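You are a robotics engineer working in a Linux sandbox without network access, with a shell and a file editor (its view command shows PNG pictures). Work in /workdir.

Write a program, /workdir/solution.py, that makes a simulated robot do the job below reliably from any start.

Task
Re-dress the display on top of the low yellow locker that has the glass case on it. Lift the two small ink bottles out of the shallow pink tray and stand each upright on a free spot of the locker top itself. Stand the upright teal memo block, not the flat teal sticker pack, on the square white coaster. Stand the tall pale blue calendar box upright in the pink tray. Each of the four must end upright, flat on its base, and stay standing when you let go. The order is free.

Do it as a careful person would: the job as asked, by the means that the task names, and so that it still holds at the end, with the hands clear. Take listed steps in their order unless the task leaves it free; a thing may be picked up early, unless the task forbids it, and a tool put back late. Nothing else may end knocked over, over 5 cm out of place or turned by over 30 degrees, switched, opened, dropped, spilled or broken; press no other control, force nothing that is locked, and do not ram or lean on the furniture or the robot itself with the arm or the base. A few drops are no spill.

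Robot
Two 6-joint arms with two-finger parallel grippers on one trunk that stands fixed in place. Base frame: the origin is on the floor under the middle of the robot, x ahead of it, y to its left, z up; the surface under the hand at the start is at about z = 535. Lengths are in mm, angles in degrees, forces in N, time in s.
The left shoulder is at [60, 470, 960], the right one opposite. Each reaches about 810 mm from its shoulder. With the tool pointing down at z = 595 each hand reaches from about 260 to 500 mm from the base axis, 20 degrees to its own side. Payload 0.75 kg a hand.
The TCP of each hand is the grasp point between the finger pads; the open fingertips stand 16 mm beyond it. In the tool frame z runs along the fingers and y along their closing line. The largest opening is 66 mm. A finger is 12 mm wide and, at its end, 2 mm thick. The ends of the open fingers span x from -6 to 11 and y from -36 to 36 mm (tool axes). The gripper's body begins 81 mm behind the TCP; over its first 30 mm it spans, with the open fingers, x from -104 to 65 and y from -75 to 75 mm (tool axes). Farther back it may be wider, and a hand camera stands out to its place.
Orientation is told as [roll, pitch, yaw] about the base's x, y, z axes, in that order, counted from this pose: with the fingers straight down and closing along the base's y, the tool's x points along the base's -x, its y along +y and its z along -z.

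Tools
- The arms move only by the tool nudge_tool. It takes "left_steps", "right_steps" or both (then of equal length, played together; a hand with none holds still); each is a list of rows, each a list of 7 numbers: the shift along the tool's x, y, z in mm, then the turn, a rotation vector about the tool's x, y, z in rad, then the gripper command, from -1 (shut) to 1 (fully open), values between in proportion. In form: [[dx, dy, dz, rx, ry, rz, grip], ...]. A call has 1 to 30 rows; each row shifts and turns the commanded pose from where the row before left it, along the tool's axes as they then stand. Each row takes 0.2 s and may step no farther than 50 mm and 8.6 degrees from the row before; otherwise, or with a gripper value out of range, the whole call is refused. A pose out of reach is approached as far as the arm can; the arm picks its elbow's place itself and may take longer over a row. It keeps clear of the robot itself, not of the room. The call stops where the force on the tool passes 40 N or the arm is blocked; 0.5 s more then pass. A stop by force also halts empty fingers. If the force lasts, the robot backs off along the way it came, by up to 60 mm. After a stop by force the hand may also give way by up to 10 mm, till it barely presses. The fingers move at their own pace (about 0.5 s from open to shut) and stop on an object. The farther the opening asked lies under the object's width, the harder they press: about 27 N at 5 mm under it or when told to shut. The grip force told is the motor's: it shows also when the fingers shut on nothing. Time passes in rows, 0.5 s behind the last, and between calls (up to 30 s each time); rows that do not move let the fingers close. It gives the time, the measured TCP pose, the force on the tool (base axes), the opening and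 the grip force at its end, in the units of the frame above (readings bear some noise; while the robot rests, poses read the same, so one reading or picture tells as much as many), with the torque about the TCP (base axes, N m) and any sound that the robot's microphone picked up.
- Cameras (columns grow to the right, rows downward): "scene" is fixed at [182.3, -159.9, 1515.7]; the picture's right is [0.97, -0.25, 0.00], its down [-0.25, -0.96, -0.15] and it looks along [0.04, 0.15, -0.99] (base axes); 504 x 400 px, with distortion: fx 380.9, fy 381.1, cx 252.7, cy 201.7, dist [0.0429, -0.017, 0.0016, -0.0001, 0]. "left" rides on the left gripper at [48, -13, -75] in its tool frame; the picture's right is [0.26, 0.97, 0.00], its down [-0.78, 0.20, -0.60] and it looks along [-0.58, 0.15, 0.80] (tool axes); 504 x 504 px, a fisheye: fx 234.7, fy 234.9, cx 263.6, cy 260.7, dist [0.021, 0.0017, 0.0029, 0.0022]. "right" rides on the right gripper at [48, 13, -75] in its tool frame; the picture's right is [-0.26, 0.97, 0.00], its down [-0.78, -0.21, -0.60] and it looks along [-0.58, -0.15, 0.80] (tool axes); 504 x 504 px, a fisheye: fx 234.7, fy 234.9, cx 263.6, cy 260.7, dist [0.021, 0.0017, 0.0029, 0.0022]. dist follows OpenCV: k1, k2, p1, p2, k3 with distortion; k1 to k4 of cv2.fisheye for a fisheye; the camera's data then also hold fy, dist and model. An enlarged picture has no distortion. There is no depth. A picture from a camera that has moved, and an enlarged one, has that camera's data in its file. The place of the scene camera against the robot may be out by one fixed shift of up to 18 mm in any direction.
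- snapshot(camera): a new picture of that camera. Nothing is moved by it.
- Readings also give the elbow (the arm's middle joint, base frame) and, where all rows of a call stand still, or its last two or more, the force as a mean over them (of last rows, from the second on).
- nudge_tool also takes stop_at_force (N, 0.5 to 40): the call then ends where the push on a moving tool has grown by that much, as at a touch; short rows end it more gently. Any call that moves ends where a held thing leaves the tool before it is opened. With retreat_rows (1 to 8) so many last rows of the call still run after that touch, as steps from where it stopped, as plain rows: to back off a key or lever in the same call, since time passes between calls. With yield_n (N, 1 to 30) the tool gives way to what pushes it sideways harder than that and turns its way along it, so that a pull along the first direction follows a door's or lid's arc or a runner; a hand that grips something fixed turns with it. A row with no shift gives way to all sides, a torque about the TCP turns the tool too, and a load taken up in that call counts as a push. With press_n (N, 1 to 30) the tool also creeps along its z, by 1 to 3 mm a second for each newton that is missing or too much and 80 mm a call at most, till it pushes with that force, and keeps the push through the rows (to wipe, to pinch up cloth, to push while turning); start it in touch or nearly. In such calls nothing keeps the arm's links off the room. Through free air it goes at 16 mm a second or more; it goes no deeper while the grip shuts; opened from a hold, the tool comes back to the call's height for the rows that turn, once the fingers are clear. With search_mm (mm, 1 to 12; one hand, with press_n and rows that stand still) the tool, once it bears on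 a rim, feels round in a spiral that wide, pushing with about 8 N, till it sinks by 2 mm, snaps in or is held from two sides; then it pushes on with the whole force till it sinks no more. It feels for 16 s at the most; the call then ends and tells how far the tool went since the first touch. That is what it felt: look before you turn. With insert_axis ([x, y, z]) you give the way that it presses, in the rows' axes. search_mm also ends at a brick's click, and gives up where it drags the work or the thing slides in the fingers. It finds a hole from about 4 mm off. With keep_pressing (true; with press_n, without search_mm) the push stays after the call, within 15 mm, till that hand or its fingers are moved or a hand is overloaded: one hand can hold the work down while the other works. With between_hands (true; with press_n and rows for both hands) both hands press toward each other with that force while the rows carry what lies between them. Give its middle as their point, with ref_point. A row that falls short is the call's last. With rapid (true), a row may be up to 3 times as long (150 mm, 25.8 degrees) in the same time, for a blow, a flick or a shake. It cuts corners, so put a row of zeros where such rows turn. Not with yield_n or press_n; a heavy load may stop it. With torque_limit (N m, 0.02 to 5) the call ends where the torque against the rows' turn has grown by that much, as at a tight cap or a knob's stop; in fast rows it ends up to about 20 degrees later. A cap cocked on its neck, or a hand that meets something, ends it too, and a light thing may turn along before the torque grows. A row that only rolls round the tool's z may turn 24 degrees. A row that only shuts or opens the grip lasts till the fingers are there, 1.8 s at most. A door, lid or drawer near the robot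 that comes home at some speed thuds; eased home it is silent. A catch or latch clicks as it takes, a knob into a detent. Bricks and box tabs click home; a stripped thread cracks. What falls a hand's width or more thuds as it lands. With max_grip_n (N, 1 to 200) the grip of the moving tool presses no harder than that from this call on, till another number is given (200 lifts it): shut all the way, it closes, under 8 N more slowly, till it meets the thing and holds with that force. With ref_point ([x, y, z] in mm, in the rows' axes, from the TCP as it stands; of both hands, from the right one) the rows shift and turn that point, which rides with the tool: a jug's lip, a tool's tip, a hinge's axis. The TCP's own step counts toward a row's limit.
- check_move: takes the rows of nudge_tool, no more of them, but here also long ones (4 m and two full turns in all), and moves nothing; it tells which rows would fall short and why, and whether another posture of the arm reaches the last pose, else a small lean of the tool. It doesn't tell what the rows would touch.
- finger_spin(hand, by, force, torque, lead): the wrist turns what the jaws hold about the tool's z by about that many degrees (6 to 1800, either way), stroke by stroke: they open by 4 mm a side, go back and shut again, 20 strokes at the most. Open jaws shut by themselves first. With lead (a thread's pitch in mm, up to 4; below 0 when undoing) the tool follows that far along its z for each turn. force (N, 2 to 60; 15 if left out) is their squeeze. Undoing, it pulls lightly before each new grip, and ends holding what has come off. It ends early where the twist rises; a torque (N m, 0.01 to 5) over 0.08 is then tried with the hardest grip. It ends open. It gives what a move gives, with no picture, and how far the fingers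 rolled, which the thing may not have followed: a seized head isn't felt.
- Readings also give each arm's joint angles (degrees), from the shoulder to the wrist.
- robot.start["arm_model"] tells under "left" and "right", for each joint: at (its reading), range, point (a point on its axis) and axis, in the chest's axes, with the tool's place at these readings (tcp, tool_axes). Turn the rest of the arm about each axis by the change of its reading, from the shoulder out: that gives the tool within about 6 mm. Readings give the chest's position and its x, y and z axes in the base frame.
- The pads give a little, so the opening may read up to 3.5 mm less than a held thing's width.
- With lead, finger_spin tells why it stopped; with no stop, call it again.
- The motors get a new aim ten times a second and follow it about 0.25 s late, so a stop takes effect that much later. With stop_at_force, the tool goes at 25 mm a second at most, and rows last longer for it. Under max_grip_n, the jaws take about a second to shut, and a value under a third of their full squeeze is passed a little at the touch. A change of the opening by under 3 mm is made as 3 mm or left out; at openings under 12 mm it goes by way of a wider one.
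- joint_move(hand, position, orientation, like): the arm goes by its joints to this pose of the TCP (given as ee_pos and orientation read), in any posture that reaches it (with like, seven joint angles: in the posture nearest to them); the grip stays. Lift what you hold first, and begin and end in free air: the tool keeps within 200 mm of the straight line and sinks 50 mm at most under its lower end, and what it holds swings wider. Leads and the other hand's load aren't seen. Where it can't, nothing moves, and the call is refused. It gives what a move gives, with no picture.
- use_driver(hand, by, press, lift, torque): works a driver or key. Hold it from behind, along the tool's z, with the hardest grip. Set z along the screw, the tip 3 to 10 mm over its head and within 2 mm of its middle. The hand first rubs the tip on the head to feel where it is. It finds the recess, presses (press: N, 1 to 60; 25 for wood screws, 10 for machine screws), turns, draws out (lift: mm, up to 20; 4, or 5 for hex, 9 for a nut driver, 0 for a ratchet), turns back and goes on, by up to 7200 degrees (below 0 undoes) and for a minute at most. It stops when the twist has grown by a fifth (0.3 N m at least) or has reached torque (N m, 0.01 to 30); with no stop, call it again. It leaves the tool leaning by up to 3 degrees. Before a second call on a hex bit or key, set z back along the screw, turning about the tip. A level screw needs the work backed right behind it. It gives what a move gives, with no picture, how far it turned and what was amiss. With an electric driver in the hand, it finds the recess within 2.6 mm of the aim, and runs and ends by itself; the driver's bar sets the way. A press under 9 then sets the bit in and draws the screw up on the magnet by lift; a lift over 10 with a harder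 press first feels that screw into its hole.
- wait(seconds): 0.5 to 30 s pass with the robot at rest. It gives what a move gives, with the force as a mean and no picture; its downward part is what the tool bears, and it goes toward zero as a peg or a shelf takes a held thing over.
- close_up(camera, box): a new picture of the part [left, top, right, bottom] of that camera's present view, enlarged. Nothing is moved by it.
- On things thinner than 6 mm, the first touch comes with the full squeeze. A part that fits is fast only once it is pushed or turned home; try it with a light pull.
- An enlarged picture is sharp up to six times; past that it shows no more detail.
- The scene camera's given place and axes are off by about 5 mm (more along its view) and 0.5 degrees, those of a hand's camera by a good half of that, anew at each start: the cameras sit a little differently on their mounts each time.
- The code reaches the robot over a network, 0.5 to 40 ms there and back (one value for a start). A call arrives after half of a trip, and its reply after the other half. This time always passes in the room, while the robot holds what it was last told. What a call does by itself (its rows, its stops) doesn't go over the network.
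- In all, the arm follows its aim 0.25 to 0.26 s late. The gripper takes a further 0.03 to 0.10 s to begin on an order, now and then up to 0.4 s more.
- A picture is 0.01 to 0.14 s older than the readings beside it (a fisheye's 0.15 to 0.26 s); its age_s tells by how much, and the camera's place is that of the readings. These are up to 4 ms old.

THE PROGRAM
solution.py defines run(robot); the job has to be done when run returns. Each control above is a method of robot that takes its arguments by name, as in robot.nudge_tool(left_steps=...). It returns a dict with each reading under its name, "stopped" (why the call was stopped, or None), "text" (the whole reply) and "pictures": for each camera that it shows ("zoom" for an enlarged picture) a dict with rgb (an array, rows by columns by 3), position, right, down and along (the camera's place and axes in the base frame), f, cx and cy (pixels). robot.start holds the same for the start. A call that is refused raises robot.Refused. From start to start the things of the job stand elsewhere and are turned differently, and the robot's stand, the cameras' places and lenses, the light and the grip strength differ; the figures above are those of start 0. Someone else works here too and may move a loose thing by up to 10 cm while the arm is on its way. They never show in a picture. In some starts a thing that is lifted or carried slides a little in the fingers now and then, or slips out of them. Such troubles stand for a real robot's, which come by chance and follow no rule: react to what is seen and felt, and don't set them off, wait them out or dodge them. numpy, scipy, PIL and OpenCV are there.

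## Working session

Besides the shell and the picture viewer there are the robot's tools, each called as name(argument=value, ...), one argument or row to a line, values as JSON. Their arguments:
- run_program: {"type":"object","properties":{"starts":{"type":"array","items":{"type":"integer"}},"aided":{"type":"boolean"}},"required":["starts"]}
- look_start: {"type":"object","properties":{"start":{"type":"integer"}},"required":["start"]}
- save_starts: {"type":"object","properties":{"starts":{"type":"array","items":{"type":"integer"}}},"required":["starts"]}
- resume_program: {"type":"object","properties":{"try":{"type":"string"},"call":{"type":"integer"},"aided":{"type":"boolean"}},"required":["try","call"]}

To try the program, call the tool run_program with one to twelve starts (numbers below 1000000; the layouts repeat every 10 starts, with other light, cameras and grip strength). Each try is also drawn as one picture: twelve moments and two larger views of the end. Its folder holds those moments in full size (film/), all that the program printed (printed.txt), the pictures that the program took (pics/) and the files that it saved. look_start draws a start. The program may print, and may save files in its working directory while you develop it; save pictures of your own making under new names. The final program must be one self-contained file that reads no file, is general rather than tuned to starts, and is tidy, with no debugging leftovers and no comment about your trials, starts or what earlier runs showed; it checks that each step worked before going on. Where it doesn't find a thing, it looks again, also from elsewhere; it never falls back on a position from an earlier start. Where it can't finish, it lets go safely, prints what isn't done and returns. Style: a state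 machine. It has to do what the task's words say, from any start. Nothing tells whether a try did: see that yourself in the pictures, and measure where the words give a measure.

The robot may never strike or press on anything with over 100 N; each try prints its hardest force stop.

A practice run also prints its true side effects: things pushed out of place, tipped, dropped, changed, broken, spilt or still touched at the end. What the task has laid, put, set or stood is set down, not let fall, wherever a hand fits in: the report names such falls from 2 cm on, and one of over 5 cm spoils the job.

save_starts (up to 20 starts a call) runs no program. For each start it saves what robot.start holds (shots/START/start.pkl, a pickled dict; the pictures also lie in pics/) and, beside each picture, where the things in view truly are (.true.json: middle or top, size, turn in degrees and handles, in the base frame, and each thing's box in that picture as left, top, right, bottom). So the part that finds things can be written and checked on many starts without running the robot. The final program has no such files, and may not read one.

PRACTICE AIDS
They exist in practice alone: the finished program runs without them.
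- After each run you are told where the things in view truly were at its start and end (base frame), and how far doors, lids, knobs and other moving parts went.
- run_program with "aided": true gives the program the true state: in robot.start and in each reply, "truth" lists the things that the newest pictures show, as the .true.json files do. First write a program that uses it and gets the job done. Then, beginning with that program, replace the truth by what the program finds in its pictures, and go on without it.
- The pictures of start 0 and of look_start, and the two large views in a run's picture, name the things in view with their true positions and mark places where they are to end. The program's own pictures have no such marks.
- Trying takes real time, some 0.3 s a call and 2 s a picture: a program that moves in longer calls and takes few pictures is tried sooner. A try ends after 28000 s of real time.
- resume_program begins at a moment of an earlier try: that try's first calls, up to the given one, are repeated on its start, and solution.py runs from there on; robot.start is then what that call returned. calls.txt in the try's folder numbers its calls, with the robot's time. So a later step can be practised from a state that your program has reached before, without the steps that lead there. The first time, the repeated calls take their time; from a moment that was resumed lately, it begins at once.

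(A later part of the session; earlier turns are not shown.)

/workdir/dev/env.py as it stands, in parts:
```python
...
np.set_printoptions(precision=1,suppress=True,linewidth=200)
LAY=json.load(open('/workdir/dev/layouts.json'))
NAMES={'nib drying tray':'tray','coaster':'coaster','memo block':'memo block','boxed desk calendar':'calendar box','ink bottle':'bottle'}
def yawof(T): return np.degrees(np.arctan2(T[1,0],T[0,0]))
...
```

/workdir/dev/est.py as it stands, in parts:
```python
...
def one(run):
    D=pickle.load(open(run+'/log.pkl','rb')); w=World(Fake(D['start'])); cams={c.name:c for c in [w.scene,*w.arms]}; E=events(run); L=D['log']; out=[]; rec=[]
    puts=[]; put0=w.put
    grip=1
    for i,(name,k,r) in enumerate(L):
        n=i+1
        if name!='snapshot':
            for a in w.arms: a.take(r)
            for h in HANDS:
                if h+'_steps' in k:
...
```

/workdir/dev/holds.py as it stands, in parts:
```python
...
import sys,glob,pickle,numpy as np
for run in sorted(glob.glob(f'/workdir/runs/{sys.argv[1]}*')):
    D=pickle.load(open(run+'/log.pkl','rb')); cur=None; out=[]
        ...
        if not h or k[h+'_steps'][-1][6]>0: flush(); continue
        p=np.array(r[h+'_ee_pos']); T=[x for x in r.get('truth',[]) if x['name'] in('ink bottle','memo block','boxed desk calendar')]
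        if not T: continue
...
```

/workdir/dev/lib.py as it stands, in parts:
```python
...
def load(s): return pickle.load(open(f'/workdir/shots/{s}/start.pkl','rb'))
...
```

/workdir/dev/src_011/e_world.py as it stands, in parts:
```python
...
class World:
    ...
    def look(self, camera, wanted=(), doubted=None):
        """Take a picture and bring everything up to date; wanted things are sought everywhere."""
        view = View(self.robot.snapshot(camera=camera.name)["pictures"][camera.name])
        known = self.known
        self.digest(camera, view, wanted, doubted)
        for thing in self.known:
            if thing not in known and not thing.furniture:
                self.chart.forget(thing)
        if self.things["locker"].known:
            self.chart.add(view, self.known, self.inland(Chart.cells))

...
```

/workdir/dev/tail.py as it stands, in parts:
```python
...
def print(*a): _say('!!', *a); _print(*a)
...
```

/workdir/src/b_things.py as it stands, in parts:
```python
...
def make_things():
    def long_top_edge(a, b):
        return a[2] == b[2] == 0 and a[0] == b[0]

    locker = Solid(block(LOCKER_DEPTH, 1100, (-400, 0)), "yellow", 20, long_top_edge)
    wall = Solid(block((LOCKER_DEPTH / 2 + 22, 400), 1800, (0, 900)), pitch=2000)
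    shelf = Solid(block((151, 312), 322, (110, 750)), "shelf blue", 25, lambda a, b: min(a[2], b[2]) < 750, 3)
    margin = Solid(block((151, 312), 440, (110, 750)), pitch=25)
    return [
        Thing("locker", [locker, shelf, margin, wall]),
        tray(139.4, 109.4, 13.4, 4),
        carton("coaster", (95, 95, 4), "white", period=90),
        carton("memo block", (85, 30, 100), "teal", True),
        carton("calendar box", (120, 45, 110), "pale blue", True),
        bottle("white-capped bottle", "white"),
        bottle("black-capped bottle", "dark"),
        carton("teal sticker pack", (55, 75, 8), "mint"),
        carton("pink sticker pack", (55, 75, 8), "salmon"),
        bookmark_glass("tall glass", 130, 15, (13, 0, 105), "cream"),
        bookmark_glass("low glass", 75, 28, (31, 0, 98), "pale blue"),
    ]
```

View /workdir/view/o.png

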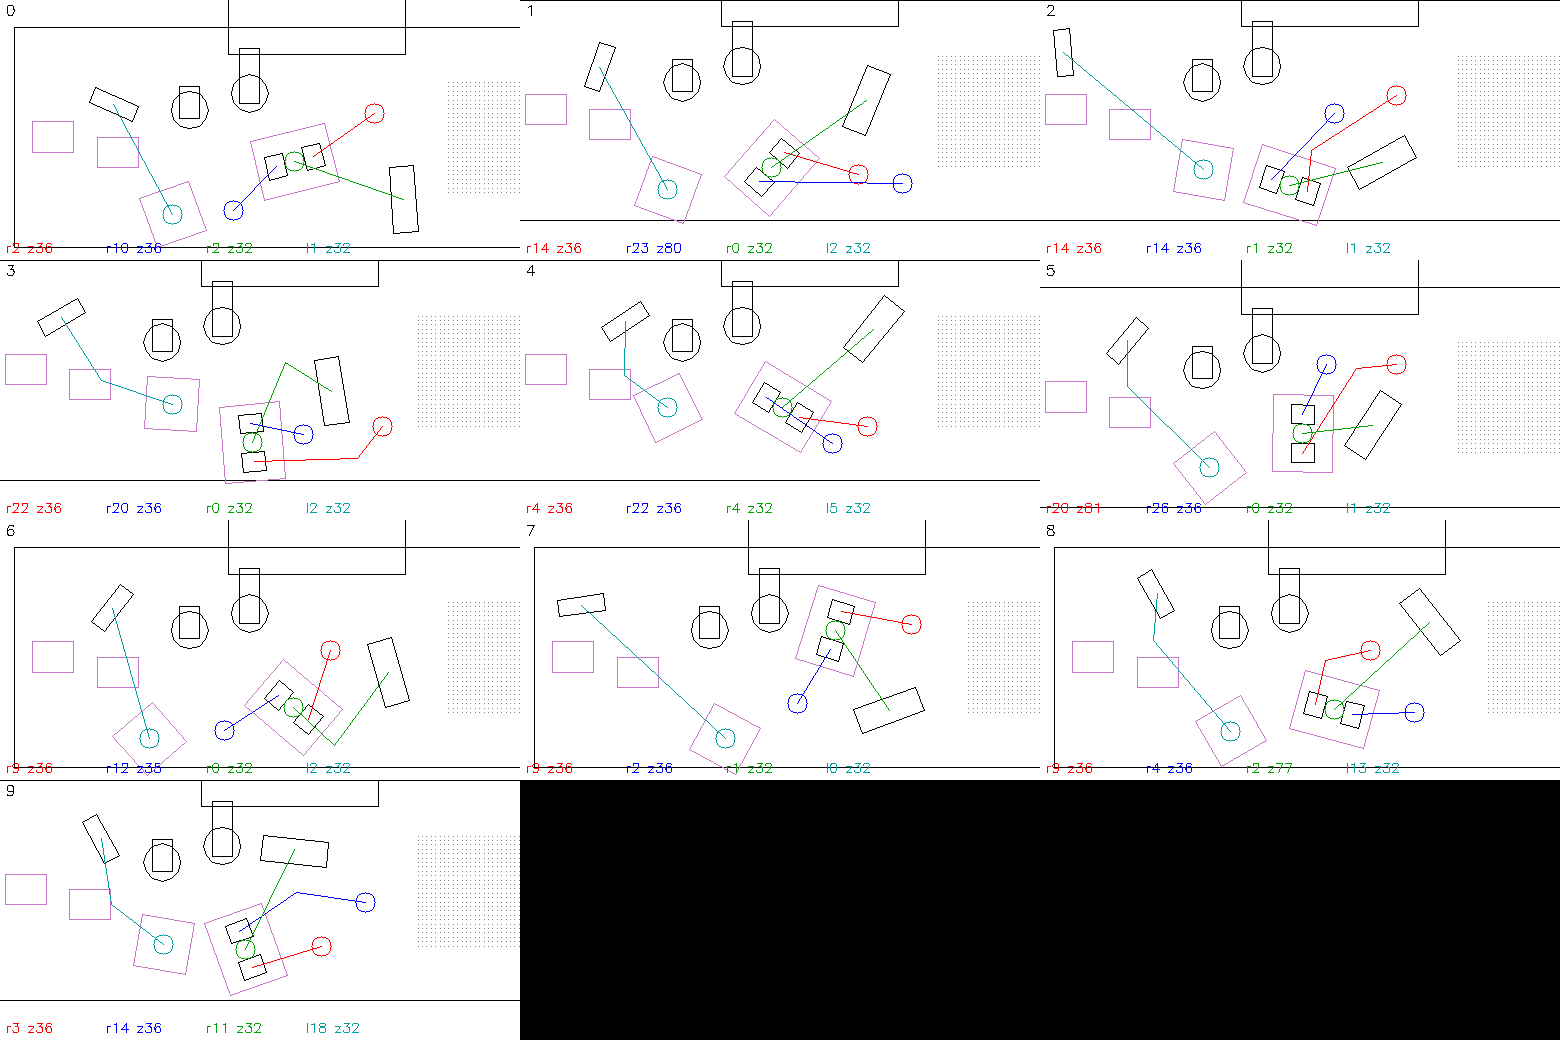

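```bash
cd /workdir && export OMP_NUM_THREADS=1 OPENBLAS_NUM_THREADS=1; cat > dev/moves.py <<'E'
"""moves.py RUN: things of the job that truly moved while not in the hand"""
import sys,glob,pickle,numpy as np,json
LAY=json.load(open('/workdir/dev/layouts.json'))
N=('ink bottle','memo block','boxed desk calendar','nib drying tray','coaster')
for run in sorted(glob.glob(f'/workdir/runs/{sys.argv[1]}*')):
    D=pickle.load(open(run+'/log.pkl','rb')); s=int(run.split('start')[-1].split('_')[0])
    last=[dict(x) for x in LAY[str(s%10)] if x['name'] in N]
    for i,(name,k,r) in enumerate(D['log']):
        if name=='snapshot': continue
        h=next((h for h in('left','right') if h+'_steps' in k),None)
        if not h: continue
        p=np.array(r[h+'_ee_pos']); shut=k[h+'_steps'][-1][6]<0
        for x in r.get('truth',[]):
            if x['name'] not in N: continue
            y=min((y for y in last if y['name']==x['name']),key=lambda y:np.linalg.norm(np.subtract(x['centre'],y['centre'])))
            d=np.linalg.norm(np.subtract(x['centre'],y['centre']))
            if d>4 and not (shut and np.linalg.norm(np.array(x['centre'])-p)<(75 if x['name'] in N[:3] else 0)) and y.get('n',i)>=i-4 or d>4 and x['name'] in N[3:] or d>4 and np.linalg.norm(np.array(x['centre'])-p)>130: print(run.split('/')[-1],'#%d'%(i+1),x['name'][:8],y['centre'],'->',x['centre'],y['yaw'],x['yaw'],x['tilt'],'hand',p.round(),shut)
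            y.update(x,n=i)
E
python3 dev/moves.py 0 | cut -c1-190
```

```text
Traceback (most recent call last):
  File "/workdir/dev/moves.py", line 8, in <module>
    for i,(name,k,r) in enumerate(D['log']):
                                  ~^^^^^^^
TypeError: list indices must be integers or slices, not str
```

```bash
cd /workdir && export OMP_NUM_THREADS=1 OPENBLAS_NUM_THREADS=1; (python3 dev/moves.py 008; python3 dev/moves.py 01) | cut -c1-190
```

```text
008_start1 #21 ink bott [333.0, -62.0, 592.0] -> [381.0, -101.0, 567.0] -135.0 -131.0 0 hand [ 362. -324.  598.] True
008_start1 #40 ink bott [350.0, -315.0, 566.0] -> [348.0, -313.0, 563.0] 91.0 91.0 0 hand [ 351. -326.  570.] False
008_start1 #62 ink bott [337.0, -217.0, 591.0] -> [348.0, -313.0, 563.0] 121.0 91.0 0 hand [ 346. -229.  599.] True
008_start1 #64 ink bott [332.0, -217.0, 583.0] -> [348.0, -313.0, 563.0] 121.0 91.0 0 hand [ 341. -229.  591.] True
008_start1 #65 ink bott [329.0, -222.0, 580.0] -> [348.0, -313.0, 563.0] 121.0 91.0 0 hand [ 339. -234.  588.] True
008_start1 #66 ink bott [329.0, -219.0, 581.0] -> [348.0, -313.0, 563.0] 121.0 91.0 0 hand [ 339. -231.  590.] True
008_start1 #68 ink bott [331.0, -220.0, 572.0] -> [348.0, -313.0, 563.0] 122.0 91.0 0 hand [ 340. -232.  580.] True
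008_start1 #70 ink bott [331.0, -219.0, 568.0] -> [348.0, -313.0, 563.0] 122.0 91.0 0 hand [ 341. -231.  576.] True
008_start1 #71 ink bott [330.0, -218.0, 563.0] -> [348.0, -313.0, 563.0] 121.0 91.0 0 hand [ 340. -231.  571.] True
008_start1 #72 ink bott [332.0, -217.0, 563.0] -> [348.0, -313.0, 563.0] 122.0 91.0 0 hand [ 342. -230.  571.] True
008_start1 #73 ink bott [348.0, -313.0, 563.0] -> [332.0, -217.0, 563.0] 91.0 122.0 0 hand [ 340. -232.  568.] False
008_start1 #73 ink bott [332.0, -217.0, 563.0] -> [348.0, -313.0, 563.0] 122.0 91.0 0 hand [ 340. -232.  568.] False
008_start1 #74 ink bott [348.0, -313.0, 563.0] -> [332.0, -217.0, 563.0] 91.0 122.0 0 hand [ 328. -215.  663.] False
008_start1 #74 ink bott [332.0, -217.0, 563.0] -> [348.0, -313.0, 563.0] 122.0 91.0 0 hand [ 328. -215.  663.] False
008_start1 #76 ink bott [348.0, -313.0, 563.0] -> [332.0, -217.0, 563.0] 91.0 122.0 0 hand [ 479. -262.  749.] False
008_start1 #76 ink bott [332.0, -217.0, 563.0] -> [348.0, -313.0, 563.0] 122.0 91.0 0 hand [ 479. -262.  749.] False
008_start1 #78 ink bott [348.0, -313.0, 563.0] -> [332.0, -217.0, 563.0] 91.0 122.0 0 hand [ 478. -262.  665.] False
008_start1 #78 ink bott [332.0, -217.0, 563.0] -> [348.0, -313.0, 563.0] 122.0 91.0 0 hand [ 478. -262.  665.] False
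008_start1 #79 ink bott [348.0, -313.0, 563.0] -> [332.0, -217.0, 563.0] 91.0 122.0 0 hand [ 475. -262.  663.] False
008_start1 #79 ink bott [332.0, -217.0, 563.0] -> [348.0, -313.0, 563.0] 122.0 91.0 0 hand [ 475. -262.  663.] False
008_start1 #80 ink bott [348.0, -313.0, 563.0] -> [332.0, -217.0, 563.0] 91.0 122.0 0 hand [ 474. -261.  664.] False
008_start1 #80 ink bott [332.0, -217.0, 563.0] -> [348.0, -313.0, 563.0] 122.0 91.0 0 hand [ 474. -261.  664.] False
008_start1 #82 ink bott [348.0, -313.0, 563.0] -> [332.0, -217.0, 563.0] 91.0 122.0 0 hand [ 477. -258.  667.] False
008_start1 #82 ink bott [332.0, -217.0, 563.0] -> [348.0, -313.0, 563.0] 122.0 91.0 0 hand [ 477. -258.  667.] False
008_start1 #83 ink bott [348.0, -313.0, 563.0] -> [332.0, -217.0, 563.0] 91.0 122.0 0 hand [ 478. -260.  666.] False
008_start1 #83 ink bott [332.0, -217.0, 563.0] -> [348.0, -313.0, 563.0] 122.0 91.0 0 hand [ 478. -260.  666.] False
008_start1 #84 ink bott [348.0, -313.0, 563.0] -> [332.0, -217.0, 563.0] 91.0 122.0 0 hand [ 476. -260.  665.] False
008_start1 #84 ink bott [332.0, -217.0, 563.0] -> [348.0, -313.0, 563.0] 122.0 91.0 0 hand [ 476. -260.  665.] False
008_start1 #86 ink bott [348.0, -313.0, 563.0] -> [332.0, -217.0, 563.0] 91.0 122.0 0 hand [ 477. -258.  622.] False
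008_start1 #86 ink bott [332.0, -217.0, 563.0] -> [348.0, -313.0, 563.0] 122.0 91.0 0 hand [ 477. -258.  622.] False
008_start1 #87 ink bott [348.0, -313.0, 563.0] -> [332.0, -217.0, 563.0] 91.0 122.0 0 hand [ 475. -263.  619.] False
008_start1 #87 ink bott [332.0, -217.0, 563.0] -> [348.0, -313.0, 563.0] 122.0 91.0 0 hand [ 475. -263.  619.] False
008_start1 #88 ink bott [348.0, -313.0, 563.0] -> [332.0, -217.0, 563.0] 91.0 122.0 0 hand [ 476. -259.  621.] False
008_start1 #88 ink bott [332.0, -217.0, 563.0] -> [348.0, -313.0, 563.0] 122.0 91.0 0 hand [ 476. -259.  621.] False
008_start1 #90 ink bott [348.0, -313.0, 563.0] -> [332.0, -217.0, 563.0] 91.0 122.0 0 hand [ 476. -258.  622.] True
008_start1 #90 ink bott [332.0, -217.0, 563.0] -> [348.0, -313.0, 563.0] 122.0 91.0 0 hand [ 476. -258.  622.] True
008_start1 #91 ink bott [348.0, -313.0, 563.0] -> [332.0, -217.0, 563.0] 91.0 122.0 0 hand [ 472. -260.  644.] True
008_start1 #91 ink bott [332.0, -217.0, 563.0] -> [348.0, -313.0, 563.0] 122.0 91.0 0 hand [ 472. -260.  644.] True
008_start1 #92 ink bott [348.0, -313.0, 563.0] -> [332.0, -217.0, 563.0] 91.0 122.0 0 hand [ 478. -257.  652.] True
008_start1 #92 ink bott [332.0, -217.0, 563.0] -> [348.0, -313.0, 563.0] 122.0 91.0 0 hand [ 478. -257.  652.] True
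008_start1 #93 ink bott [348.0, -313.0, 563.0] -> [332.0, -217.0, 563.0] 91.0 122.0 0 hand [ 476. -258.  650.] True
008_start1 #93 ink bott [332.0, -217.0, 563.0] -> [348.0, -313.0, 563.0] 122.0 91.0 0 hand [ 476. -258.  650.] True
008_start1 #95 ink bott [348.0, -313.0, 563.0] -> [332.0, -217.0, 563.0] 91.0 122.0 0 hand [346. -99. 652.] True
008_start1 #95 ink bott [332.0, -217.0, 563.0] -> [348.0, -313.0, 563.0] 122.0 91.0 0 hand [346. -99. 652.] True
008_start1 #97 ink bott [348.0, -313.0, 563.0] -> [332.0, -217.0, 563.0] 91.0 122.0 0 hand [358. -86. 640.] True
008_start1 #97 ink bott [332.0, -217.0, 563.0] -> [348.0, -313.0, 563.0] 122.0 91.0 0 hand [358. -86. 640.] True
008_start1 #98 ink bott [348.0, -313.0, 563.0] -> [332.0, -217.0, 563.0] 91.0 122.0 0 hand [357. -87. 638.] True
008_start1 #98 ink bott [332.0, -217.0, 563.0] -> [348.0, -313.0, 563.0] 122.0 91.0 0 hand [357. -87. 638.] True
008_start1 #99 ink bott [348.0, -313.0, 563.0] -> [332.0, -217.0, 563.0] 91.0 122.0 0 hand [357. -85. 639.] True
008_start1 #99 ink bott [332.0, -217.0, 563.0] -> [348.0, -313.0, 563.0] 122.0 91.0 0 hand [357. -85. 639.] True
008_start1 #101 ink bott [348.0, -313.0, 563.0] -> [332.0, -217.0, 563.0] 91.0 122.0 0 hand [361. -82. 635.] True
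008_start1 #101 ink bott [332.0, -217.0, 563.0] -> [348.0, -313.0, 563.0] 122.0 91.0 0 hand [361. -82. 635.] True
008_start1 #102 ink bott [348.0, -313.0, 563.0] -> [332.0, -217.0, 563.0] 91.0 122.0 0 hand [358. -85. 631.] True
008_start1 #102 ink bott [332.0, -217.0, 563.0] -> [348.0, -313.0, 563.0] 122.0 91.0 0 hand [358. -85. 631.] True
008_start1 #104 ink bott [348.0, -313.0, 563.0] -> [332.0, -217.0, 563.0] 91.0 122.0 0 hand [359. -85. 627.] True
008_start1 #104 ink bott [332.0, -217.0, 563.0] -> [348.0, -313.0, 563.0] 122.0 91.0 0 hand [359. -85. 627.] True
008_start1 #105 ink bott [348.0, -313.0, 563.0] -> [332.0, -217.0, 563.0] 91.0 122.0 0 hand [361. -83. 626.] True
008_start1 #105 ink bott [332.0, -217.0, 563.0] -> [348.0, -313.0, 563.0] 122.0 91.0 0 hand [361. -83. 626.] True
008_start1 #106 ink bott [348.0, -313.0, 563.0] -> [332.0, -217.0, 563.0] 91.0 122.0 0 hand [361. -82. 626.] False
008_start1 #106 ink bott [332.0, -217.0, 563.0] -> [348.0, -313.0, 563.0] 122.0 91.0 0 hand [361. -82. 626.] False
008_start1 #107 ink bott [348.0, -313.0, 563.0] -> [332.0, -217.0, 563.0] 91.0 122.0 0 hand [358. -82. 719.] False
008_start1 #107 ink bott [332.0, -217.0, 563.0] -> [348.0, -313.0, 563.0] 122.0 91.0 0 hand [358. -82. 719.] False
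008_start1 #109 ink bott [348.0, -313.0, 563.0] -> [332.0, -217.0, 563.0] 91.0 122.0 0 hand [ 304. -465.  847.] False
008_start1 #109 ink bott [332.0, -217.0, 563.0] -> [348.0, -313.0, 563.0] 122.0 91.0 0 hand [ 304. -465.  847.] False
008_start1 #110 ink bott [348.0, -313.0, 563.0] -> [332.0, -217.0, 563.0] 91.0 122.0 0 hand [511. 249. 735.] False
008_start1 #110 ink bott [332.0, -217.0, 563.0] -> [348.0, -313.0, 563.0] 122.0 91.0 0 hand [511. 249. 735.] False
008_start1 #112 ink bott [348.0, -313.0, 563.0] -> [332.0, -217.0, 563.0] 91.0 122.0 0 hand [532. 246. 654.] False
008_start1 #112 ink bott [332.0, -217.0, 563.0] -> [348.0, -313.0, 563.0] 122.0 91.0 0 hand [532. 246. 654.] False
008_start1 #114 ink bott [348.0, -313.0, 563.0] -> [332.0, -217.0, 563.0] 91.0 122.0 0 hand [530. 245. 654.] False
008_start1 #114 ink bott [332.0, -217.0, 563.0] -> [348.0, -313.0, 563.0] 122.0 91.0 0 hand [530. 245. 654.] False
008_start1 #115 ink bott [348.0, -313.0, 563.0] -> [332.0, -217.0, 563.0] 91.0 122.0 0 hand [531. 246. 655.] False
008_start1 #115 ink bott [332.0, -217.0, 563.0] -> [348.0, -313.0, 563.0] 122.0 91.0 0 hand [531. 246. 655.] False
008_start1 #117 ink bott [348.0, -313.0, 563.0] -> [332.0, -217.0, 563.0] 91.0 122.0 0 hand [542. 240. 616.] False
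008_start1 #117 ink bott [332.0, -217.0, 563.0] -> [348.0, -313.0, 563.0] 122.0 91.0 0 hand [542. 240. 616.] False
008_start1 #118 ink bott [348.0, -313.0, 563.0] -> [332.0, -217.0, 563.0] 91.0 122.0 0 hand [538. 243. 612.] False
008_start1 #118 ink bott [332.0, -217.0, 563.0] -> [348.0, -313.0, 563.0] 122.0 91.0 0 hand [538. 243. 612.] False
008_start1 #119 ink bott [348.0, -313.0, 563.0] -> [332.0, -217.0, 563.0] 91.0 122.0 0 hand [542. 242. 614.] False
008_start1 #119 ink bott [332.0, -217.0, 563.0] -> [348.0, -313.0, 563.0] 122.0 91.0 0 hand [542. 242. 614.] False
008_start1 #121 ink bott [348.0, -313.0, 563.0] -> [332.0, -217.0, 563.0] 91.0 122.0 0 hand [542. 242. 614.] True
008_start1 #121 ink bott [332.0, -217.0, 563.0] -> [348.0, -313.0, 563.0] 122.0 91.0 0 hand [542. 242. 614.] True
008_start1 #122 ink bott [348.0, -313.0, 563.0] -> [332.0, -217.0, 563.0] 91.0 122.0 0 hand [535. 246. 631.] True
008_start1 #122 ink bott [332.0, -217.0, 563.0] -> [348.0, -313.0, 563.0] 122.0 91.0 0 hand [535. 246. 631.] True
008_start1 #123 ink bott [348.0, -313.0, 563.0] -> [332.0, -217.0, 563.0] 91.0 122.0 0 hand [542. 240. 643.] True
008_start1 #123 ink bott [332.0, -217.0, 563.0] -> [348.0, -313.0, 563.0] 122.0 91.0 0 hand [542. 240. 643.] True
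008_start1 #124 ink bott [348.0, -313.0, 563.0] -> [332.0, -217.0, 563.0] 91.0 122.0 0 hand [543. 241. 644.] True
008_start1 #124 ink bott [332.0, -217.0, 563.0] -> [348.0, -313.0, 563.0] 122.0 91.0 0 hand [543. 241. 644.] True
008_start1 #126 ink bott [348.0, -313.0, 563.0] -> [332.0, -217.0, 563.0] 91.0 122.0 0 hand [322. 118. 647.] True
008_start1 #126 ink bott [332.0, -217.0, 563.0] -> [348.0, -313.0, 563.0] 122.0 91.0 0 hand [322. 118. 647.] True
008_start1 #128 ink bott [348.0, -313.0, 563.0] -> [332.0, -217.0, 563.0] 91.0 122.0 0 hand [319. 122. 638.] True
008_start1 #128 ink bott [332.0, -217.0, 563.0] -> [348.0, -313.0, 563.0] 122.0 91.0 0 hand [319. 122. 638.] True
008_start1 #129 ink bott [348.0, -313.0, 563.0] -> [332.0, -217.0, 563.0] 91.0 122.0 0 hand [316. 120. 638.] True
008_start1 #129 ink bott [332.0, -217.0, 563.0] -> [348.0, -313.0, 563.0] 122.0 91.0 0 hand [316. 120. 638.] True
008_start1 #130 ink bott [348.0, -313.0, 563.0] -> [332.0, -217.0, 563.0] 91.0 122.0 0 hand [318. 118. 638.] True
008_start1 #130 ink bott [332.0, -217.0, 563.0] -> [348.0, -313.0, 563.0] 122.0 91.0 0 hand [318. 118. 638.] True
008_start1 #132 ink bott [348.0, -313.0, 563.0] -> [332.0, -217.0, 563.0] 91.0 122.0 0 hand [318. 119. 627.] True
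008_start1 #132 ink bott [332.0, -217.0, 563.0] -> [348.0, -313.0, 563.0] 122.0 91.0 0 hand [318. 119. 627.] True
008_start1 #133 ink bott [348.0, -313.0, 563.0] -> [332.0, -217.0, 563.0] 91.0 122.0 0 hand [317. 119. 628.] True
008_start1 #133 ink bott [332.0, -217.0, 563.0] -> [348.0, -313.0, 563.0] 122.0 91.0 0 hand [317. 119. 628.] True
008_start1 #135 ink bott [348.0, -313.0, 563.0] -> [332.0, -217.0, 563.0] 91.0 122.0 0 hand [320. 118. 624.] True
008_start1 #135 ink bott [332.0, -217.0, 563.0] -> [348.0, -313.0, 563.0] 122.0 91.0 0 hand [320. 118. 624.] True
008_start1 #136 ink bott [348.0, -313.0, 563.0] -> [332.0, -217.0, 563.0] 91.0 122.0 0 hand [318. 120. 621.] True
008_start1 #136 ink bott [332.0, -217.0, 563.0] -> [348.0, -313.0, 563.0] 122.0 91.0 0 hand [318. 120. 621.] True
008_start1 #137 ink bott [348.0, -313.0, 563.0] -> [332.0, -217.0, 563.0] 91.0 122.0 0 hand [318. 117. 621.] True
008_start1 #137 ink bott [332.0, -217.0, 563.0] -> [348.0, -313.0, 563.0] 122.0 91.0 0 hand [318. 117. 621.] True
008_start1 #138 ink bott [348.0, -313.0, 563.0] -> [332.0, -217.0, 563.0] 91.0 122.0 0 hand [316. 116. 616.] False
008_start1 #138 ink bott [332.0, -217.0, 563.0] -> [348.0, -313.0, 563.0] 122.0 91.0 0 hand [316. 116. 616.] False
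008_start1 #139 ink bott [348.0, -313.0, 563.0] -> [332.0, -217.0, 563.0] 91.0 122.0 0 hand [305. 104. 707.] False
008_start1 #139 ink bott [332.0, -217.0, 563.0] -> [348.0, -313.0, 563.0] 122.0 91.0 0 hand [305. 104. 707.] False
008_start1 #141 ink bott [348.0, -313.0, 563.0] -> [332.0, -217.0, 563.0] 91.0 122.0 0 hand [306. 446. 850.] False
008_start1 #141 ink bott [332.0, -217.0, 563.0] -> [348.0, -313.0, 563.0] 122.0 91.0 0 hand [306. 446. 850.] False
008_start3 #75 ink bott [376.0, -290.0, 688.0] -> [501.0, -342.0, 563.0] -10.0 34.0 0 hand [ 375. -293.  697.] True
008_start3 #76 ink bott [392.0, -325.0, 596.0] -> [501.0, -342.0, 563.0] -28.0 34.0 0 hand [ 391. -327.  605.] True
008_start3 #78 ink bott [391.0, -329.0, 578.0] -> [501.0, -342.0, 563.0] -28.0 34.0 0 hand [ 390. -332.  587.] True
008_start3 #79 ink bott [390.0, -327.0, 578.0] -> [501.0, -342.0, 563.0] -28.0 34.0 0 hand [ 389. -330.  587.] True
008_start3 #80 ink bott [388.0, -330.0, 578.0] -> [501.0, -342.0, 563.0] -29.0 34.0 0 hand [ 387. -333.  587.] True
008_start3 #82 ink bott [390.0, -330.0, 579.0] -> [501.0, -342.0, 563.0] -29.0 34.0 0 hand [ 389. -333.  587.] True
008_start3 #83 ink bott [390.0, -328.0, 580.0] -> [501.0, -342.0, 563.0] -28.0 34.0 0 hand [ 388. -331.  588.] True
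008_start3 #84 ink bott [391.0, -328.0, 580.0] -> [501.0, -342.0, 563.0] -28.0 34.0 0 hand [ 390. -331.  589.] True
008_start3 #86 ink bott [396.0, -327.0, 573.0] -> [501.0, -342.0, 563.0] -29.0 34.0 0 hand [ 394. -330.  581.] True
008_start3 #87 ink bott [388.0, -328.0, 570.0] -> [501.0, -342.0, 563.0] -28.0 34.0 0 hand [ 386. -332.  579.] True
008_start3 #88 ink bott [393.0, -327.0, 570.0] -> [501.0, -342.0, 563.0] -29.0 34.0 0 hand [ 391. -330.  579.] True
008_start3 #90 ink bott [390.0, -331.0, 570.0] -> [501.0, -342.0, 563.0] -29.0 34.0 0 hand [ 388. -334.  578.] True
008_start3 #91 ink bott [391.0, -325.0, 571.0] -> [501.0, -342.0, 563.0] -29.0 34.0 0 hand [ 390. -329.  580.] True
008_start3 #92 ink bott [391.0, -328.0, 571.0] -> [501.0, -342.0, 563.0] -28.0 34.0 0 hand [ 390. -331.  579.] True
008_start3 #94 ink bott [394.0, -328.0, 568.0] -> [501.0, -342.0, 563.0] -29.0 34.0 0 hand [ 392. -331.  576.] True
008_start3 #95 ink bott [389.0, -326.0, 564.0] -> [501.0, -342.0, 563.0] -28.0 34.0 0 hand [ 388. -330.  572.] True
008_start3 #96 ink bott [395.0, -326.0, 563.0] -> [501.0, -342.0, 563.0] -29.0 34.0 0 hand [ 394. -329.  572.] True
008_start3 #97 ink bott [501.0, -342.0, 563.0] -> [395.0, -326.0, 563.0] 34.0 -29.0 0 hand [ 392. -332.  568.] False
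008_start3 #97 ink bott [395.0, -326.0, 563.0] -> [501.0, -342.0, 563.0] -29.0 34.0 0 hand [ 392. -332.  568.] False
008_start3 #98 ink bott [501.0, -342.0, 563.0] -> [395.0, -326.0, 563.0] 34.0 -29.0 0 hand [ 391. -323.  667.] False
008_start3 #98 ink bott [395.0, -326.0, 563.0] -> [501.0, -342.0, 563.0] -29.0 34.0 0 hand [ 391. -323.  667.] False
< truncated lines 132-1064 >
... -293.0, 563.0] 30.0 -85.0 0 hand [320. 331. 847.] False
010_start9 #240 ink bott [421.0, -293.0, 563.0] -> [390.0, -209.0, 563.0] -85.0 30.0 0 hand [320. 331. 847.] False
010_start9 #241 ink bott [390.0, -209.0, 563.0] -> [421.0, -293.0, 563.0] 30.0 -85.0 0 hand [312. 442. 846.] False
010_start9 #241 ink bott [421.0, -293.0, 563.0] -> [390.0, -209.0, 563.0] -85.0 30.0 0 hand [312. 442. 846.] False
010_start9 #242 ink bott [390.0, -209.0, 563.0] -> [421.0, -293.0, 563.0] 30.0 -85.0 0 hand [341. -45. 750.] False
010_start9 #242 ink bott [421.0, -293.0, 563.0] -> [390.0, -209.0, 563.0] -85.0 30.0 0 hand [341. -45. 750.] False
010_start9 #244 ink bott [390.0, -209.0, 563.0] -> [421.0, -293.0, 563.0] 30.0 -85.0 0 hand [ 296. -457.  850.] False
010_start9 #244 ink bott [421.0, -293.0, 563.0] -> [390.0, -209.0, 563.0] -85.0 30.0 0 hand [ 296. -457.  850.] False
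010_start9 #247 ink bott [390.0, -209.0, 563.0] -> [421.0, -293.0, 563.0] 30.0 -85.0 0 hand [ 334. -161.  845.] False
010_start9 #247 ink bott [421.0, -293.0, 563.0] -> [390.0, -209.0, 563.0] -85.0 30.0 0 hand [ 334. -161.  845.] False
010_start9 #248 ink bott [390.0, -209.0, 563.0] -> [421.0, -293.0, 563.0] 30.0 -85.0 0 hand [347. -40. 748.] False
010_start9 #248 ink bott [421.0, -293.0, 563.0] -> [390.0, -209.0, 563.0] -85.0 30.0 0 hand [347. -40. 748.] False
010_start9 #250 ink bott [390.0, -209.0, 563.0] -> [421.0, -293.0, 563.0] 30.0 -85.0 0 hand [347. -34. 679.] False
010_start9 #250 ink bott [421.0, -293.0, 563.0] -> [390.0, -209.0, 563.0] -85.0 30.0 0 hand [347. -34. 679.] False
010_start9 #251 ink bott [390.0, -209.0, 563.0] -> [421.0, -293.0, 563.0] 30.0 -85.0 0 hand [342. -40. 674.] False
010_start9 #251 ink bott [421.0, -293.0, 563.0] -> [390.0, -209.0, 563.0] -85.0 30.0 0 hand [342. -40. 674.] False
010_start9 #252 ink bott [390.0, -209.0, 563.0] -> [421.0, -293.0, 563.0] 30.0 -85.0 0 hand [345. -33. 679.] False
010_start9 #252 ink bott [421.0, -293.0, 563.0] -> [390.0, -209.0, 563.0] -85.0 30.0 0 hand [345. -33. 679.] False
010_start9 #254 ink bott [390.0, -209.0, 563.0] -> [421.0, -293.0, 563.0] 30.0 -85.0 0 hand [345. -33. 679.] False
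010_start9 #254 ink bott [421.0, -293.0, 563.0] -> [390.0, -209.0, 563.0] -85.0 30.0 0 hand [345. -33. 679.] False
010_start9 #255 ink bott [390.0, -209.0, 563.0] -> [421.0, -293.0, 563.0] 30.0 -85.0 0 hand [342. -38. 754.] False
010_start9 #255 ink bott [421.0, -293.0, 563.0] -> [390.0, -209.0, 563.0] -85.0 30.0 0 hand [342. -38. 754.] False
010_start9 #257 ink bott [390.0, -209.0, 563.0] -> [421.0, -293.0, 563.0] 30.0 -85.0 0 hand [ 317. -262.  855.] False
010_start9 #257 ink bott [421.0, -293.0, 563.0] -> [390.0, -209.0, 563.0] -85.0 30.0 0 hand [ 317. -262.  855.] False
010_start9 #258 ink bott [390.0, -209.0, 563.0] -> [421.0, -293.0, 563.0] 30.0 -85.0 0 hand [ 294. -457.  851.] False
010_start9 #258 ink bott [421.0, -293.0, 563.0] -> [390.0, -209.0, 563.0] -85.0 30.0 0 hand [ 294. -457.  851.] False
010_start9 #262 ink bott [390.0, -209.0, 563.0] -> [421.0, -293.0, 563.0] 30.0 -85.0 0 hand [317. -47. 742.] False
010_start9 #262 ink bott [421.0, -293.0, 563.0] -> [390.0, -209.0, 563.0] -85.0 30.0 0 hand [317. -47. 742.] False
010_start9 #264 ink bott [390.0, -209.0, 563.0] -> [421.0, -293.0, 563.0] 30.0 -85.0 0 hand [345. -39. 677.] False
010_start9 #264 ink bott [421.0, -293.0, 563.0] -> [390.0, -209.0, 563.0] -85.0 30.0 0 hand [345. -39. 677.] False
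010_start9 #265 ink bott [390.0, -209.0, 563.0] -> [421.0, -293.0, 563.0] 30.0 -85.0 0 hand [343. -37. 677.] False
010_start9 #265 ink bott [421.0, -293.0, 563.0] -> [390.0, -209.0, 563.0] -85.0 30.0 0 hand [343. -37. 677.] False
010_start9 #267 ink bott [390.0, -209.0, 563.0] -> [421.0, -293.0, 563.0] 30.0 -85.0 0 hand [342. -37. 677.] False
010_start9 #267 ink bott [421.0, -293.0, 563.0] -> [390.0, -209.0, 563.0] -85.0 30.0 0 hand [342. -37. 677.] False
010_start9 #268 ink bott [390.0, -209.0, 563.0] -> [421.0, -293.0, 563.0] 30.0 -85.0 0 hand [318. -48. 748.] False
010_start9 #268 ink bott [421.0, -293.0, 563.0] -> [390.0, -209.0, 563.0] -85.0 30.0 0 hand [318. -48. 748.] False
010_start9 #270 ink bott [390.0, -209.0, 563.0] -> [421.0, -293.0, 563.0] 30.0 -85.0 0 hand [ 295. -457.  851.] False
010_start9 #270 ink bott [421.0, -293.0, 563.0] -> [390.0, -209.0, 563.0] -85.0 30.0 0 hand [ 295. -457.  851.] False
010_start9 #272 ink bott [390.0, -209.0, 563.0] -> [421.0, -293.0, 563.0] 30.0 -85.0 0 hand [ 314. -167.  849.] False
010_start9 #272 ink bott [421.0, -293.0, 563.0] -> [390.0, -209.0, 563.0] -85.0 30.0 0 hand [ 314. -167.  849.] False
010_start9 #273 ink bott [390.0, -209.0, 563.0] -> [421.0, -293.0, 563.0] 30.0 -85.0 0 hand [321. -50. 747.] False
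010_start9 #273 ink bott [421.0, -293.0, 563.0] -> [390.0, -209.0, 563.0] -85.0 30.0 0 hand [321. -50. 747.] False
010_start9 #275 ink bott [390.0, -209.0, 563.0] -> [421.0, -293.0, 563.0] 30.0 -85.0 0 hand [344. -37. 678.] False
010_start9 #275 ink bott [421.0, -293.0, 563.0] -> [390.0, -209.0, 563.0] -85.0 30.0 0 hand [344. -37. 678.] False
010_start9 #276 ink bott [390.0, -209.0, 563.0] -> [421.0, -293.0, 563.0] 30.0 -85.0 0 hand [338. -37. 675.] False
010_start9 #276 ink bott [421.0, -293.0, 563.0] -> [390.0, -209.0, 563.0] -85.0 30.0 0 hand [338. -37. 675.] False
010_start9 #277 ink bott [390.0, -209.0, 563.0] -> [421.0, -293.0, 563.0] 30.0 -85.0 0 hand [342. -37. 677.] False
010_start9 #277 ink bott [421.0, -293.0, 563.0] -> [390.0, -209.0, 563.0] -85.0 30.0 0 hand [342. -37. 677.] False
010_start9 #279 ink bott [390.0, -209.0, 563.0] -> [421.0, -293.0, 563.0] 30.0 -85.0 0 hand [337. -38. 677.] False
010_start9 #279 ink bott [421.0, -293.0, 563.0] -> [390.0, -209.0, 563.0] -85.0 30.0 0 hand [337. -38. 677.] False
010_start9 #280 ink bott [390.0, -209.0, 563.0] -> [421.0, -293.0, 563.0] 30.0 -85.0 0 hand [338. -38. 678.] False
010_start9 #280 ink bott [421.0, -293.0, 563.0] -> [390.0, -209.0, 563.0] -85.0 30.0 0 hand [338. -38. 678.] False
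010_start9 #282 ink bott [390.0, -209.0, 563.0] -> [421.0, -293.0, 563.0] 30.0 -85.0 0 hand [354. -34. 636.] False
010_start9 #282 ink bott [421.0, -293.0, 563.0] -> [390.0, -209.0, 563.0] -85.0 30.0 0 hand [354. -34. 636.] False
010_start9 #283 ink bott [390.0, -209.0, 563.0] -> [421.0, -293.0, 563.0] 30.0 -85.0 0 hand [351. -33. 633.] False
010_start9 #283 ink bott [421.0, -293.0, 563.0] -> [390.0, -209.0, 563.0] -85.0 30.0 0 hand [351. -33. 633.] False
010_start9 #285 ink bott [390.0, -209.0, 563.0] -> [421.0, -293.0, 563.0] 30.0 -85.0 0 hand [352. -38. 630.] False
010_start9 #285 ink bott [421.0, -293.0, 563.0] -> [390.0, -209.0, 563.0] -85.0 30.0 0 hand [352. -38. 630.] False
010_start9 #286 ink bott [390.0, -209.0, 563.0] -> [421.0, -293.0, 563.0] 30.0 -85.0 0 hand [350. -33. 633.] False
010_start9 #286 ink bott [421.0, -293.0, 563.0] -> [390.0, -209.0, 563.0] -85.0 30.0 0 hand [350. -33. 633.] False
010_start9 #287 ink bott [390.0, -209.0, 563.0] -> [421.0, -293.0, 563.0] 30.0 -85.0 0 hand [352. -35. 632.] False
010_start9 #287 ink bott [421.0, -293.0, 563.0] -> [390.0, -209.0, 563.0] -85.0 30.0 0 hand [352. -35. 632.] False
010_start9 #289 ink bott [390.0, -209.0, 563.0] -> [421.0, -293.0, 563.0] 30.0 -85.0 0 hand [352. -36. 632.] True
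010_start9 #289 ink bott [421.0, -293.0, 563.0] -> [390.0, -209.0, 563.0] -85.0 30.0 0 hand [352. -36. 632.] True
010_start9 #290 ink bott [390.0, -209.0, 563.0] -> [421.0, -293.0, 563.0] 30.0 -85.0 0 hand [350. -40. 648.] True
010_start9 #290 ink bott [421.0, -293.0, 563.0] -> [390.0, -209.0, 563.0] -85.0 30.0 0 hand [350. -40. 648.] True
010_start9 #291 ink bott [390.0, -209.0, 563.0] -> [421.0, -293.0, 563.0] 30.0 -85.0 0 hand [354. -34. 659.] True
010_start9 #291 ink bott [421.0, -293.0, 563.0] -> [390.0, -209.0, 563.0] -85.0 30.0 0 hand [354. -34. 659.] True
010_start9 #292 ink bott [390.0, -209.0, 563.0] -> [421.0, -293.0, 563.0] 30.0 -85.0 0 hand [353. -34. 658.] True
010_start9 #292 ink bott [421.0, -293.0, 563.0] -> [390.0, -209.0, 563.0] -85.0 30.0 0 hand [353. -34. 658.] True
010_start9 #294 ink bott [390.0, -209.0, 563.0] -> [421.0, -293.0, 563.0] 30.0 -85.0 0 hand [338.  -9. 664.] True
010_start9 #294 ink bott [421.0, -293.0, 563.0] -> [390.0, -209.0, 563.0] -85.0 30.0 0 hand [338.  -9. 664.] True
010_start9 #296 ink bott [390.0, -209.0, 563.0] -> [421.0, -293.0, 563.0] 30.0 -85.0 0 hand [339. -42. 676.] True
010_start9 #296 ink bott [421.0, -293.0, 563.0] -> [390.0, -209.0, 563.0] -85.0 30.0 0 hand [339. -42. 676.] True
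010_start9 #297 ink bott [390.0, -209.0, 563.0] -> [421.0, -293.0, 563.0] 30.0 -85.0 0 hand [341. -33. 681.] True
010_start9 #297 ink bott [421.0, -293.0, 563.0] -> [390.0, -209.0, 563.0] -85.0 30.0 0 hand [341. -33. 681.] True
010_start9 #298 ink bott [390.0, -209.0, 563.0] -> [421.0, -293.0, 563.0] 30.0 -85.0 0 hand [338. -37. 676.] True
010_start9 #298 ink bott [421.0, -293.0, 563.0] -> [390.0, -209.0, 563.0] -85.0 30.0 0 hand [338. -37. 676.] True
010_start9 #299 ink bott [390.0, -209.0, 563.0] -> [421.0, -293.0, 563.0] 30.0 -85.0 0 hand [341. -37. 675.] True
010_start9 #299 ink bott [421.0, -293.0, 563.0] -> [390.0, -209.0, 563.0] -85.0 30.0 0 hand [341. -37. 675.] True
010_start9 #301 ink bott [390.0, -209.0, 563.0] -> [421.0, -293.0, 563.0] 30.0 -85.0 0 hand [345. -37. 671.] True
010_start9 #301 ink bott [421.0, -293.0, 563.0] -> [390.0, -209.0, 563.0] -85.0 30.0 0 hand [345. -37. 671.] True
010_start9 #303 ink bott [390.0, -209.0, 563.0] -> [421.0, -293.0, 563.0] 30.0 -85.0 0 hand [348. -37. 672.] True
010_start9 #303 ink bott [421.0, -293.0, 563.0] -> [390.0, -209.0, 563.0] -85.0 30.0 0 hand [348. -37. 672.] True
010_start9 #304 ink bott [390.0, -209.0, 563.0] -> [421.0, -293.0, 563.0] 30.0 -85.0 0 hand [344. -37. 671.] True
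010_start9 #304 ink bott [421.0, -293.0, 563.0] -> [390.0, -209.0, 563.0] -85.0 30.0 0 hand [344. -37. 671.] True
010_start9 #305 ink bott [390.0, -209.0, 563.0] -> [421.0, -293.0, 563.0] 30.0 -85.0 0 hand [345. -36. 672.] True
010_start9 #305 ink bott [421.0, -293.0, 563.0] -> [390.0, -209.0, 563.0] -85.0 30.0 0 hand [345. -36. 672.] True
010_start9 #307 ink bott [390.0, -209.0, 563.0] -> [421.0, -293.0, 563.0] 30.0 -85.0 0 hand [348. -37. 673.] True
010_start9 #307 ink bott [421.0, -293.0, 563.0] -> [390.0, -209.0, 563.0] -85.0 30.0 0 hand [348. -37. 673.] True
010_start9 #308 ink bott [390.0, -209.0, 563.0] -> [421.0, -293.0, 563.0] 30.0 -85.0 0 hand [346. -35. 672.] True
010_start9 #308 ink bott [421.0, -293.0, 563.0] -> [390.0, -209.0, 563.0] -85.0 30.0 0 hand [346. -35. 672.] True
010_start9 #310 ink bott [390.0, -209.0, 563.0] -> [421.0, -293.0, 563.0] 30.0 -85.0 0 hand [348. -36. 664.] True
010_start9 #310 ink bott [421.0, -293.0, 563.0] -> [390.0, -209.0, 563.0] -85.0 30.0 0 hand [348. -36. 664.] True
010_start9 #311 ink bott [390.0, -209.0, 563.0] -> [421.0, -293.0, 563.0] 30.0 -85.0 0 hand [345. -37. 661.] True
010_start9 #311 ink bott [421.0, -293.0, 563.0] -> [390.0, -209.0, 563.0] -85.0 30.0 0 hand [345. -37. 661.] True
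010_start9 #312 ink bott [390.0, -209.0, 563.0] -> [421.0, -293.0, 563.0] 30.0 -85.0 0 hand [345. -36. 662.] True
010_start9 #312 ink bott [421.0, -293.0, 563.0] -> [390.0, -209.0, 563.0] -85.0 30.0 0 hand [345. -36. 662.] True
010_start9 #314 ink bott [390.0, -209.0, 563.0] -> [421.0, -293.0, 563.0] 30.0 -85.0 0 hand [348. -37. 662.] True
010_start9 #314 ink bott [421.0, -293.0, 563.0] -> [390.0, -209.0, 563.0] -85.0 30.0 0 hand [348. -37. 662.] True
010_start9 #315 ink bott [390.0, -209.0, 563.0] -> [421.0, -293.0, 563.0] 30.0 -85.0 0 hand [345. -35. 662.] True
010_start9 #315 ink bott [421.0, -293.0, 563.0] -> [390.0, -209.0, 563.0] -85.0 30.0 0 hand [345. -35. 662.] True
010_start9 #317 ink bott [390.0, -209.0, 563.0] -> [421.0, -293.0, 563.0] 30.0 -85.0 0 hand [349. -38. 662.] True
010_start9 #317 ink bott [421.0, -293.0, 563.0] -> [390.0, -209.0, 563.0] -85.0 30.0 0 hand [349. -38. 662.] True
010_start9 #318 ink bott [390.0, -209.0, 563.0] -> [421.0, -293.0, 563.0] 30.0 -85.0 0 hand [345. -35. 661.] True
010_start9 #318 ink bott [421.0, -293.0, 563.0] -> [390.0, -209.0, 563.0] -85.0 30.0 0 hand [345. -35. 661.] True
010_start9 #319 ink bott [390.0, -209.0, 563.0] -> [421.0, -293.0, 563.0] 30.0 -85.0 0 hand [343. -40. 659.] True
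010_start9 #319 ink bott [421.0, -293.0, 563.0] -> [390.0, -209.0, 563.0] -85.0 30.0 0 hand [343. -40. 659.] True
010_start9 #321 ink bott [390.0, -209.0, 563.0] -> [421.0, -293.0, 563.0] 30.0 -85.0 0 hand [349. -36. 663.] True
010_start9 #321 ink bott [421.0, -293.0, 563.0] -> [390.0, -209.0, 563.0] -85.0 30.0 0 hand [349. -36. 663.] True
010_start9 #322 ink bott [390.0, -209.0, 563.0] -> [421.0, -293.0, 563.0] 30.0 -85.0 0 hand [346. -36. 660.] True
010_start9 #322 ink bott [421.0, -293.0, 563.0] -> [390.0, -209.0, 563.0] -85.0 30.0 0 hand [346. -36. 660.] True
010_start9 #324 ink bott [390.0, -209.0, 563.0] -> [421.0, -293.0, 563.0] 30.0 -85.0 0 hand [348. -37. 659.] True
010_start9 #324 ink bott [421.0, -293.0, 563.0] -> [390.0, -209.0, 563.0] -85.0 30.0 0 hand [348. -37. 659.] True
010_start9 #325 ink bott [390.0, -209.0, 563.0] -> [421.0, -293.0, 563.0] 30.0 -85.0 0 hand [346. -36. 655.] True
010_start9 #325 ink bott [421.0, -293.0, 563.0] -> [390.0, -209.0, 563.0] -85.0 30.0 0 hand [346. -36. 655.] True
010_start9 #326 ink bott [390.0, -209.0, 563.0] -> [421.0, -293.0, 563.0] 30.0 -85.0 0 hand [346. -34. 654.] True
010_start9 #326 ink bott [421.0, -293.0, 563.0] -> [390.0, -209.0, 563.0] -85.0 30.0 0 hand [346. -34. 654.] True
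010_start9 #327 ink bott [390.0, -209.0, 563.0] -> [421.0, -293.0, 563.0] 30.0 -85.0 0 hand [345. -35. 651.] False
010_start9 #327 ink bott [421.0, -293.0, 563.0] -> [390.0, -209.0, 563.0] -85.0 30.0 0 hand [345. -35. 651.] False
010_start9 #328 ink bott [390.0, -209.0, 563.0] -> [421.0, -293.0, 563.0] 30.0 -85.0 0 hand [330. -42. 745.] False
010_start9 #328 ink bott [421.0, -293.0, 563.0] -> [390.0, -209.0, 563.0] -85.0 30.0 0 hand [330. -42. 745.] False
010_start9 #330 ink bott [390.0, -209.0, 563.0] -> [421.0, -293.0, 563.0] 30.0 -85.0 0 hand [ 313. -256.  856.] False
010_start9 #330 ink bott [421.0, -293.0, 563.0] -> [390.0, -209.0, 563.0] -85.0 30.0 0 hand [ 313. -256.  856.] False
010_start9 #331 ink bott [390.0, -209.0, 563.0] -> [421.0, -293.0, 563.0] 30.0 -85.0 0 hand [ 300. -454.  852.] False
010_start9 #331 ink bott [421.0, -293.0, 563.0] -> [390.0, -209.0, 563.0] -85.0 30.0 0 hand [ 300. -454.  852.] False
011_start10 #94 ink bott [289.0, -41.0, 565.0] -> [286.0, -45.0, 563.0] -165.0 -168.0 0 hand [280. -57. 550.] False
011_start10 #95 ink bott [286.0, -45.0, 563.0] -> [281.0, -49.0, 563.0] -168.0 -169.0 0 hand [273. -71. 642.] False
011_start10 #162 memo blo [434.0, 152.0, 624.0] -> [497.0, 126.0, 550.0] 56.0 63.0 90 hand [408. 146. 675.] True
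011_start5 #28 boxed de [360.0, -225.0, 590.0] -> [358.0, -233.0, 590.0] 147.0 139.0 0 hand [ 462. -249.  599.] True
```

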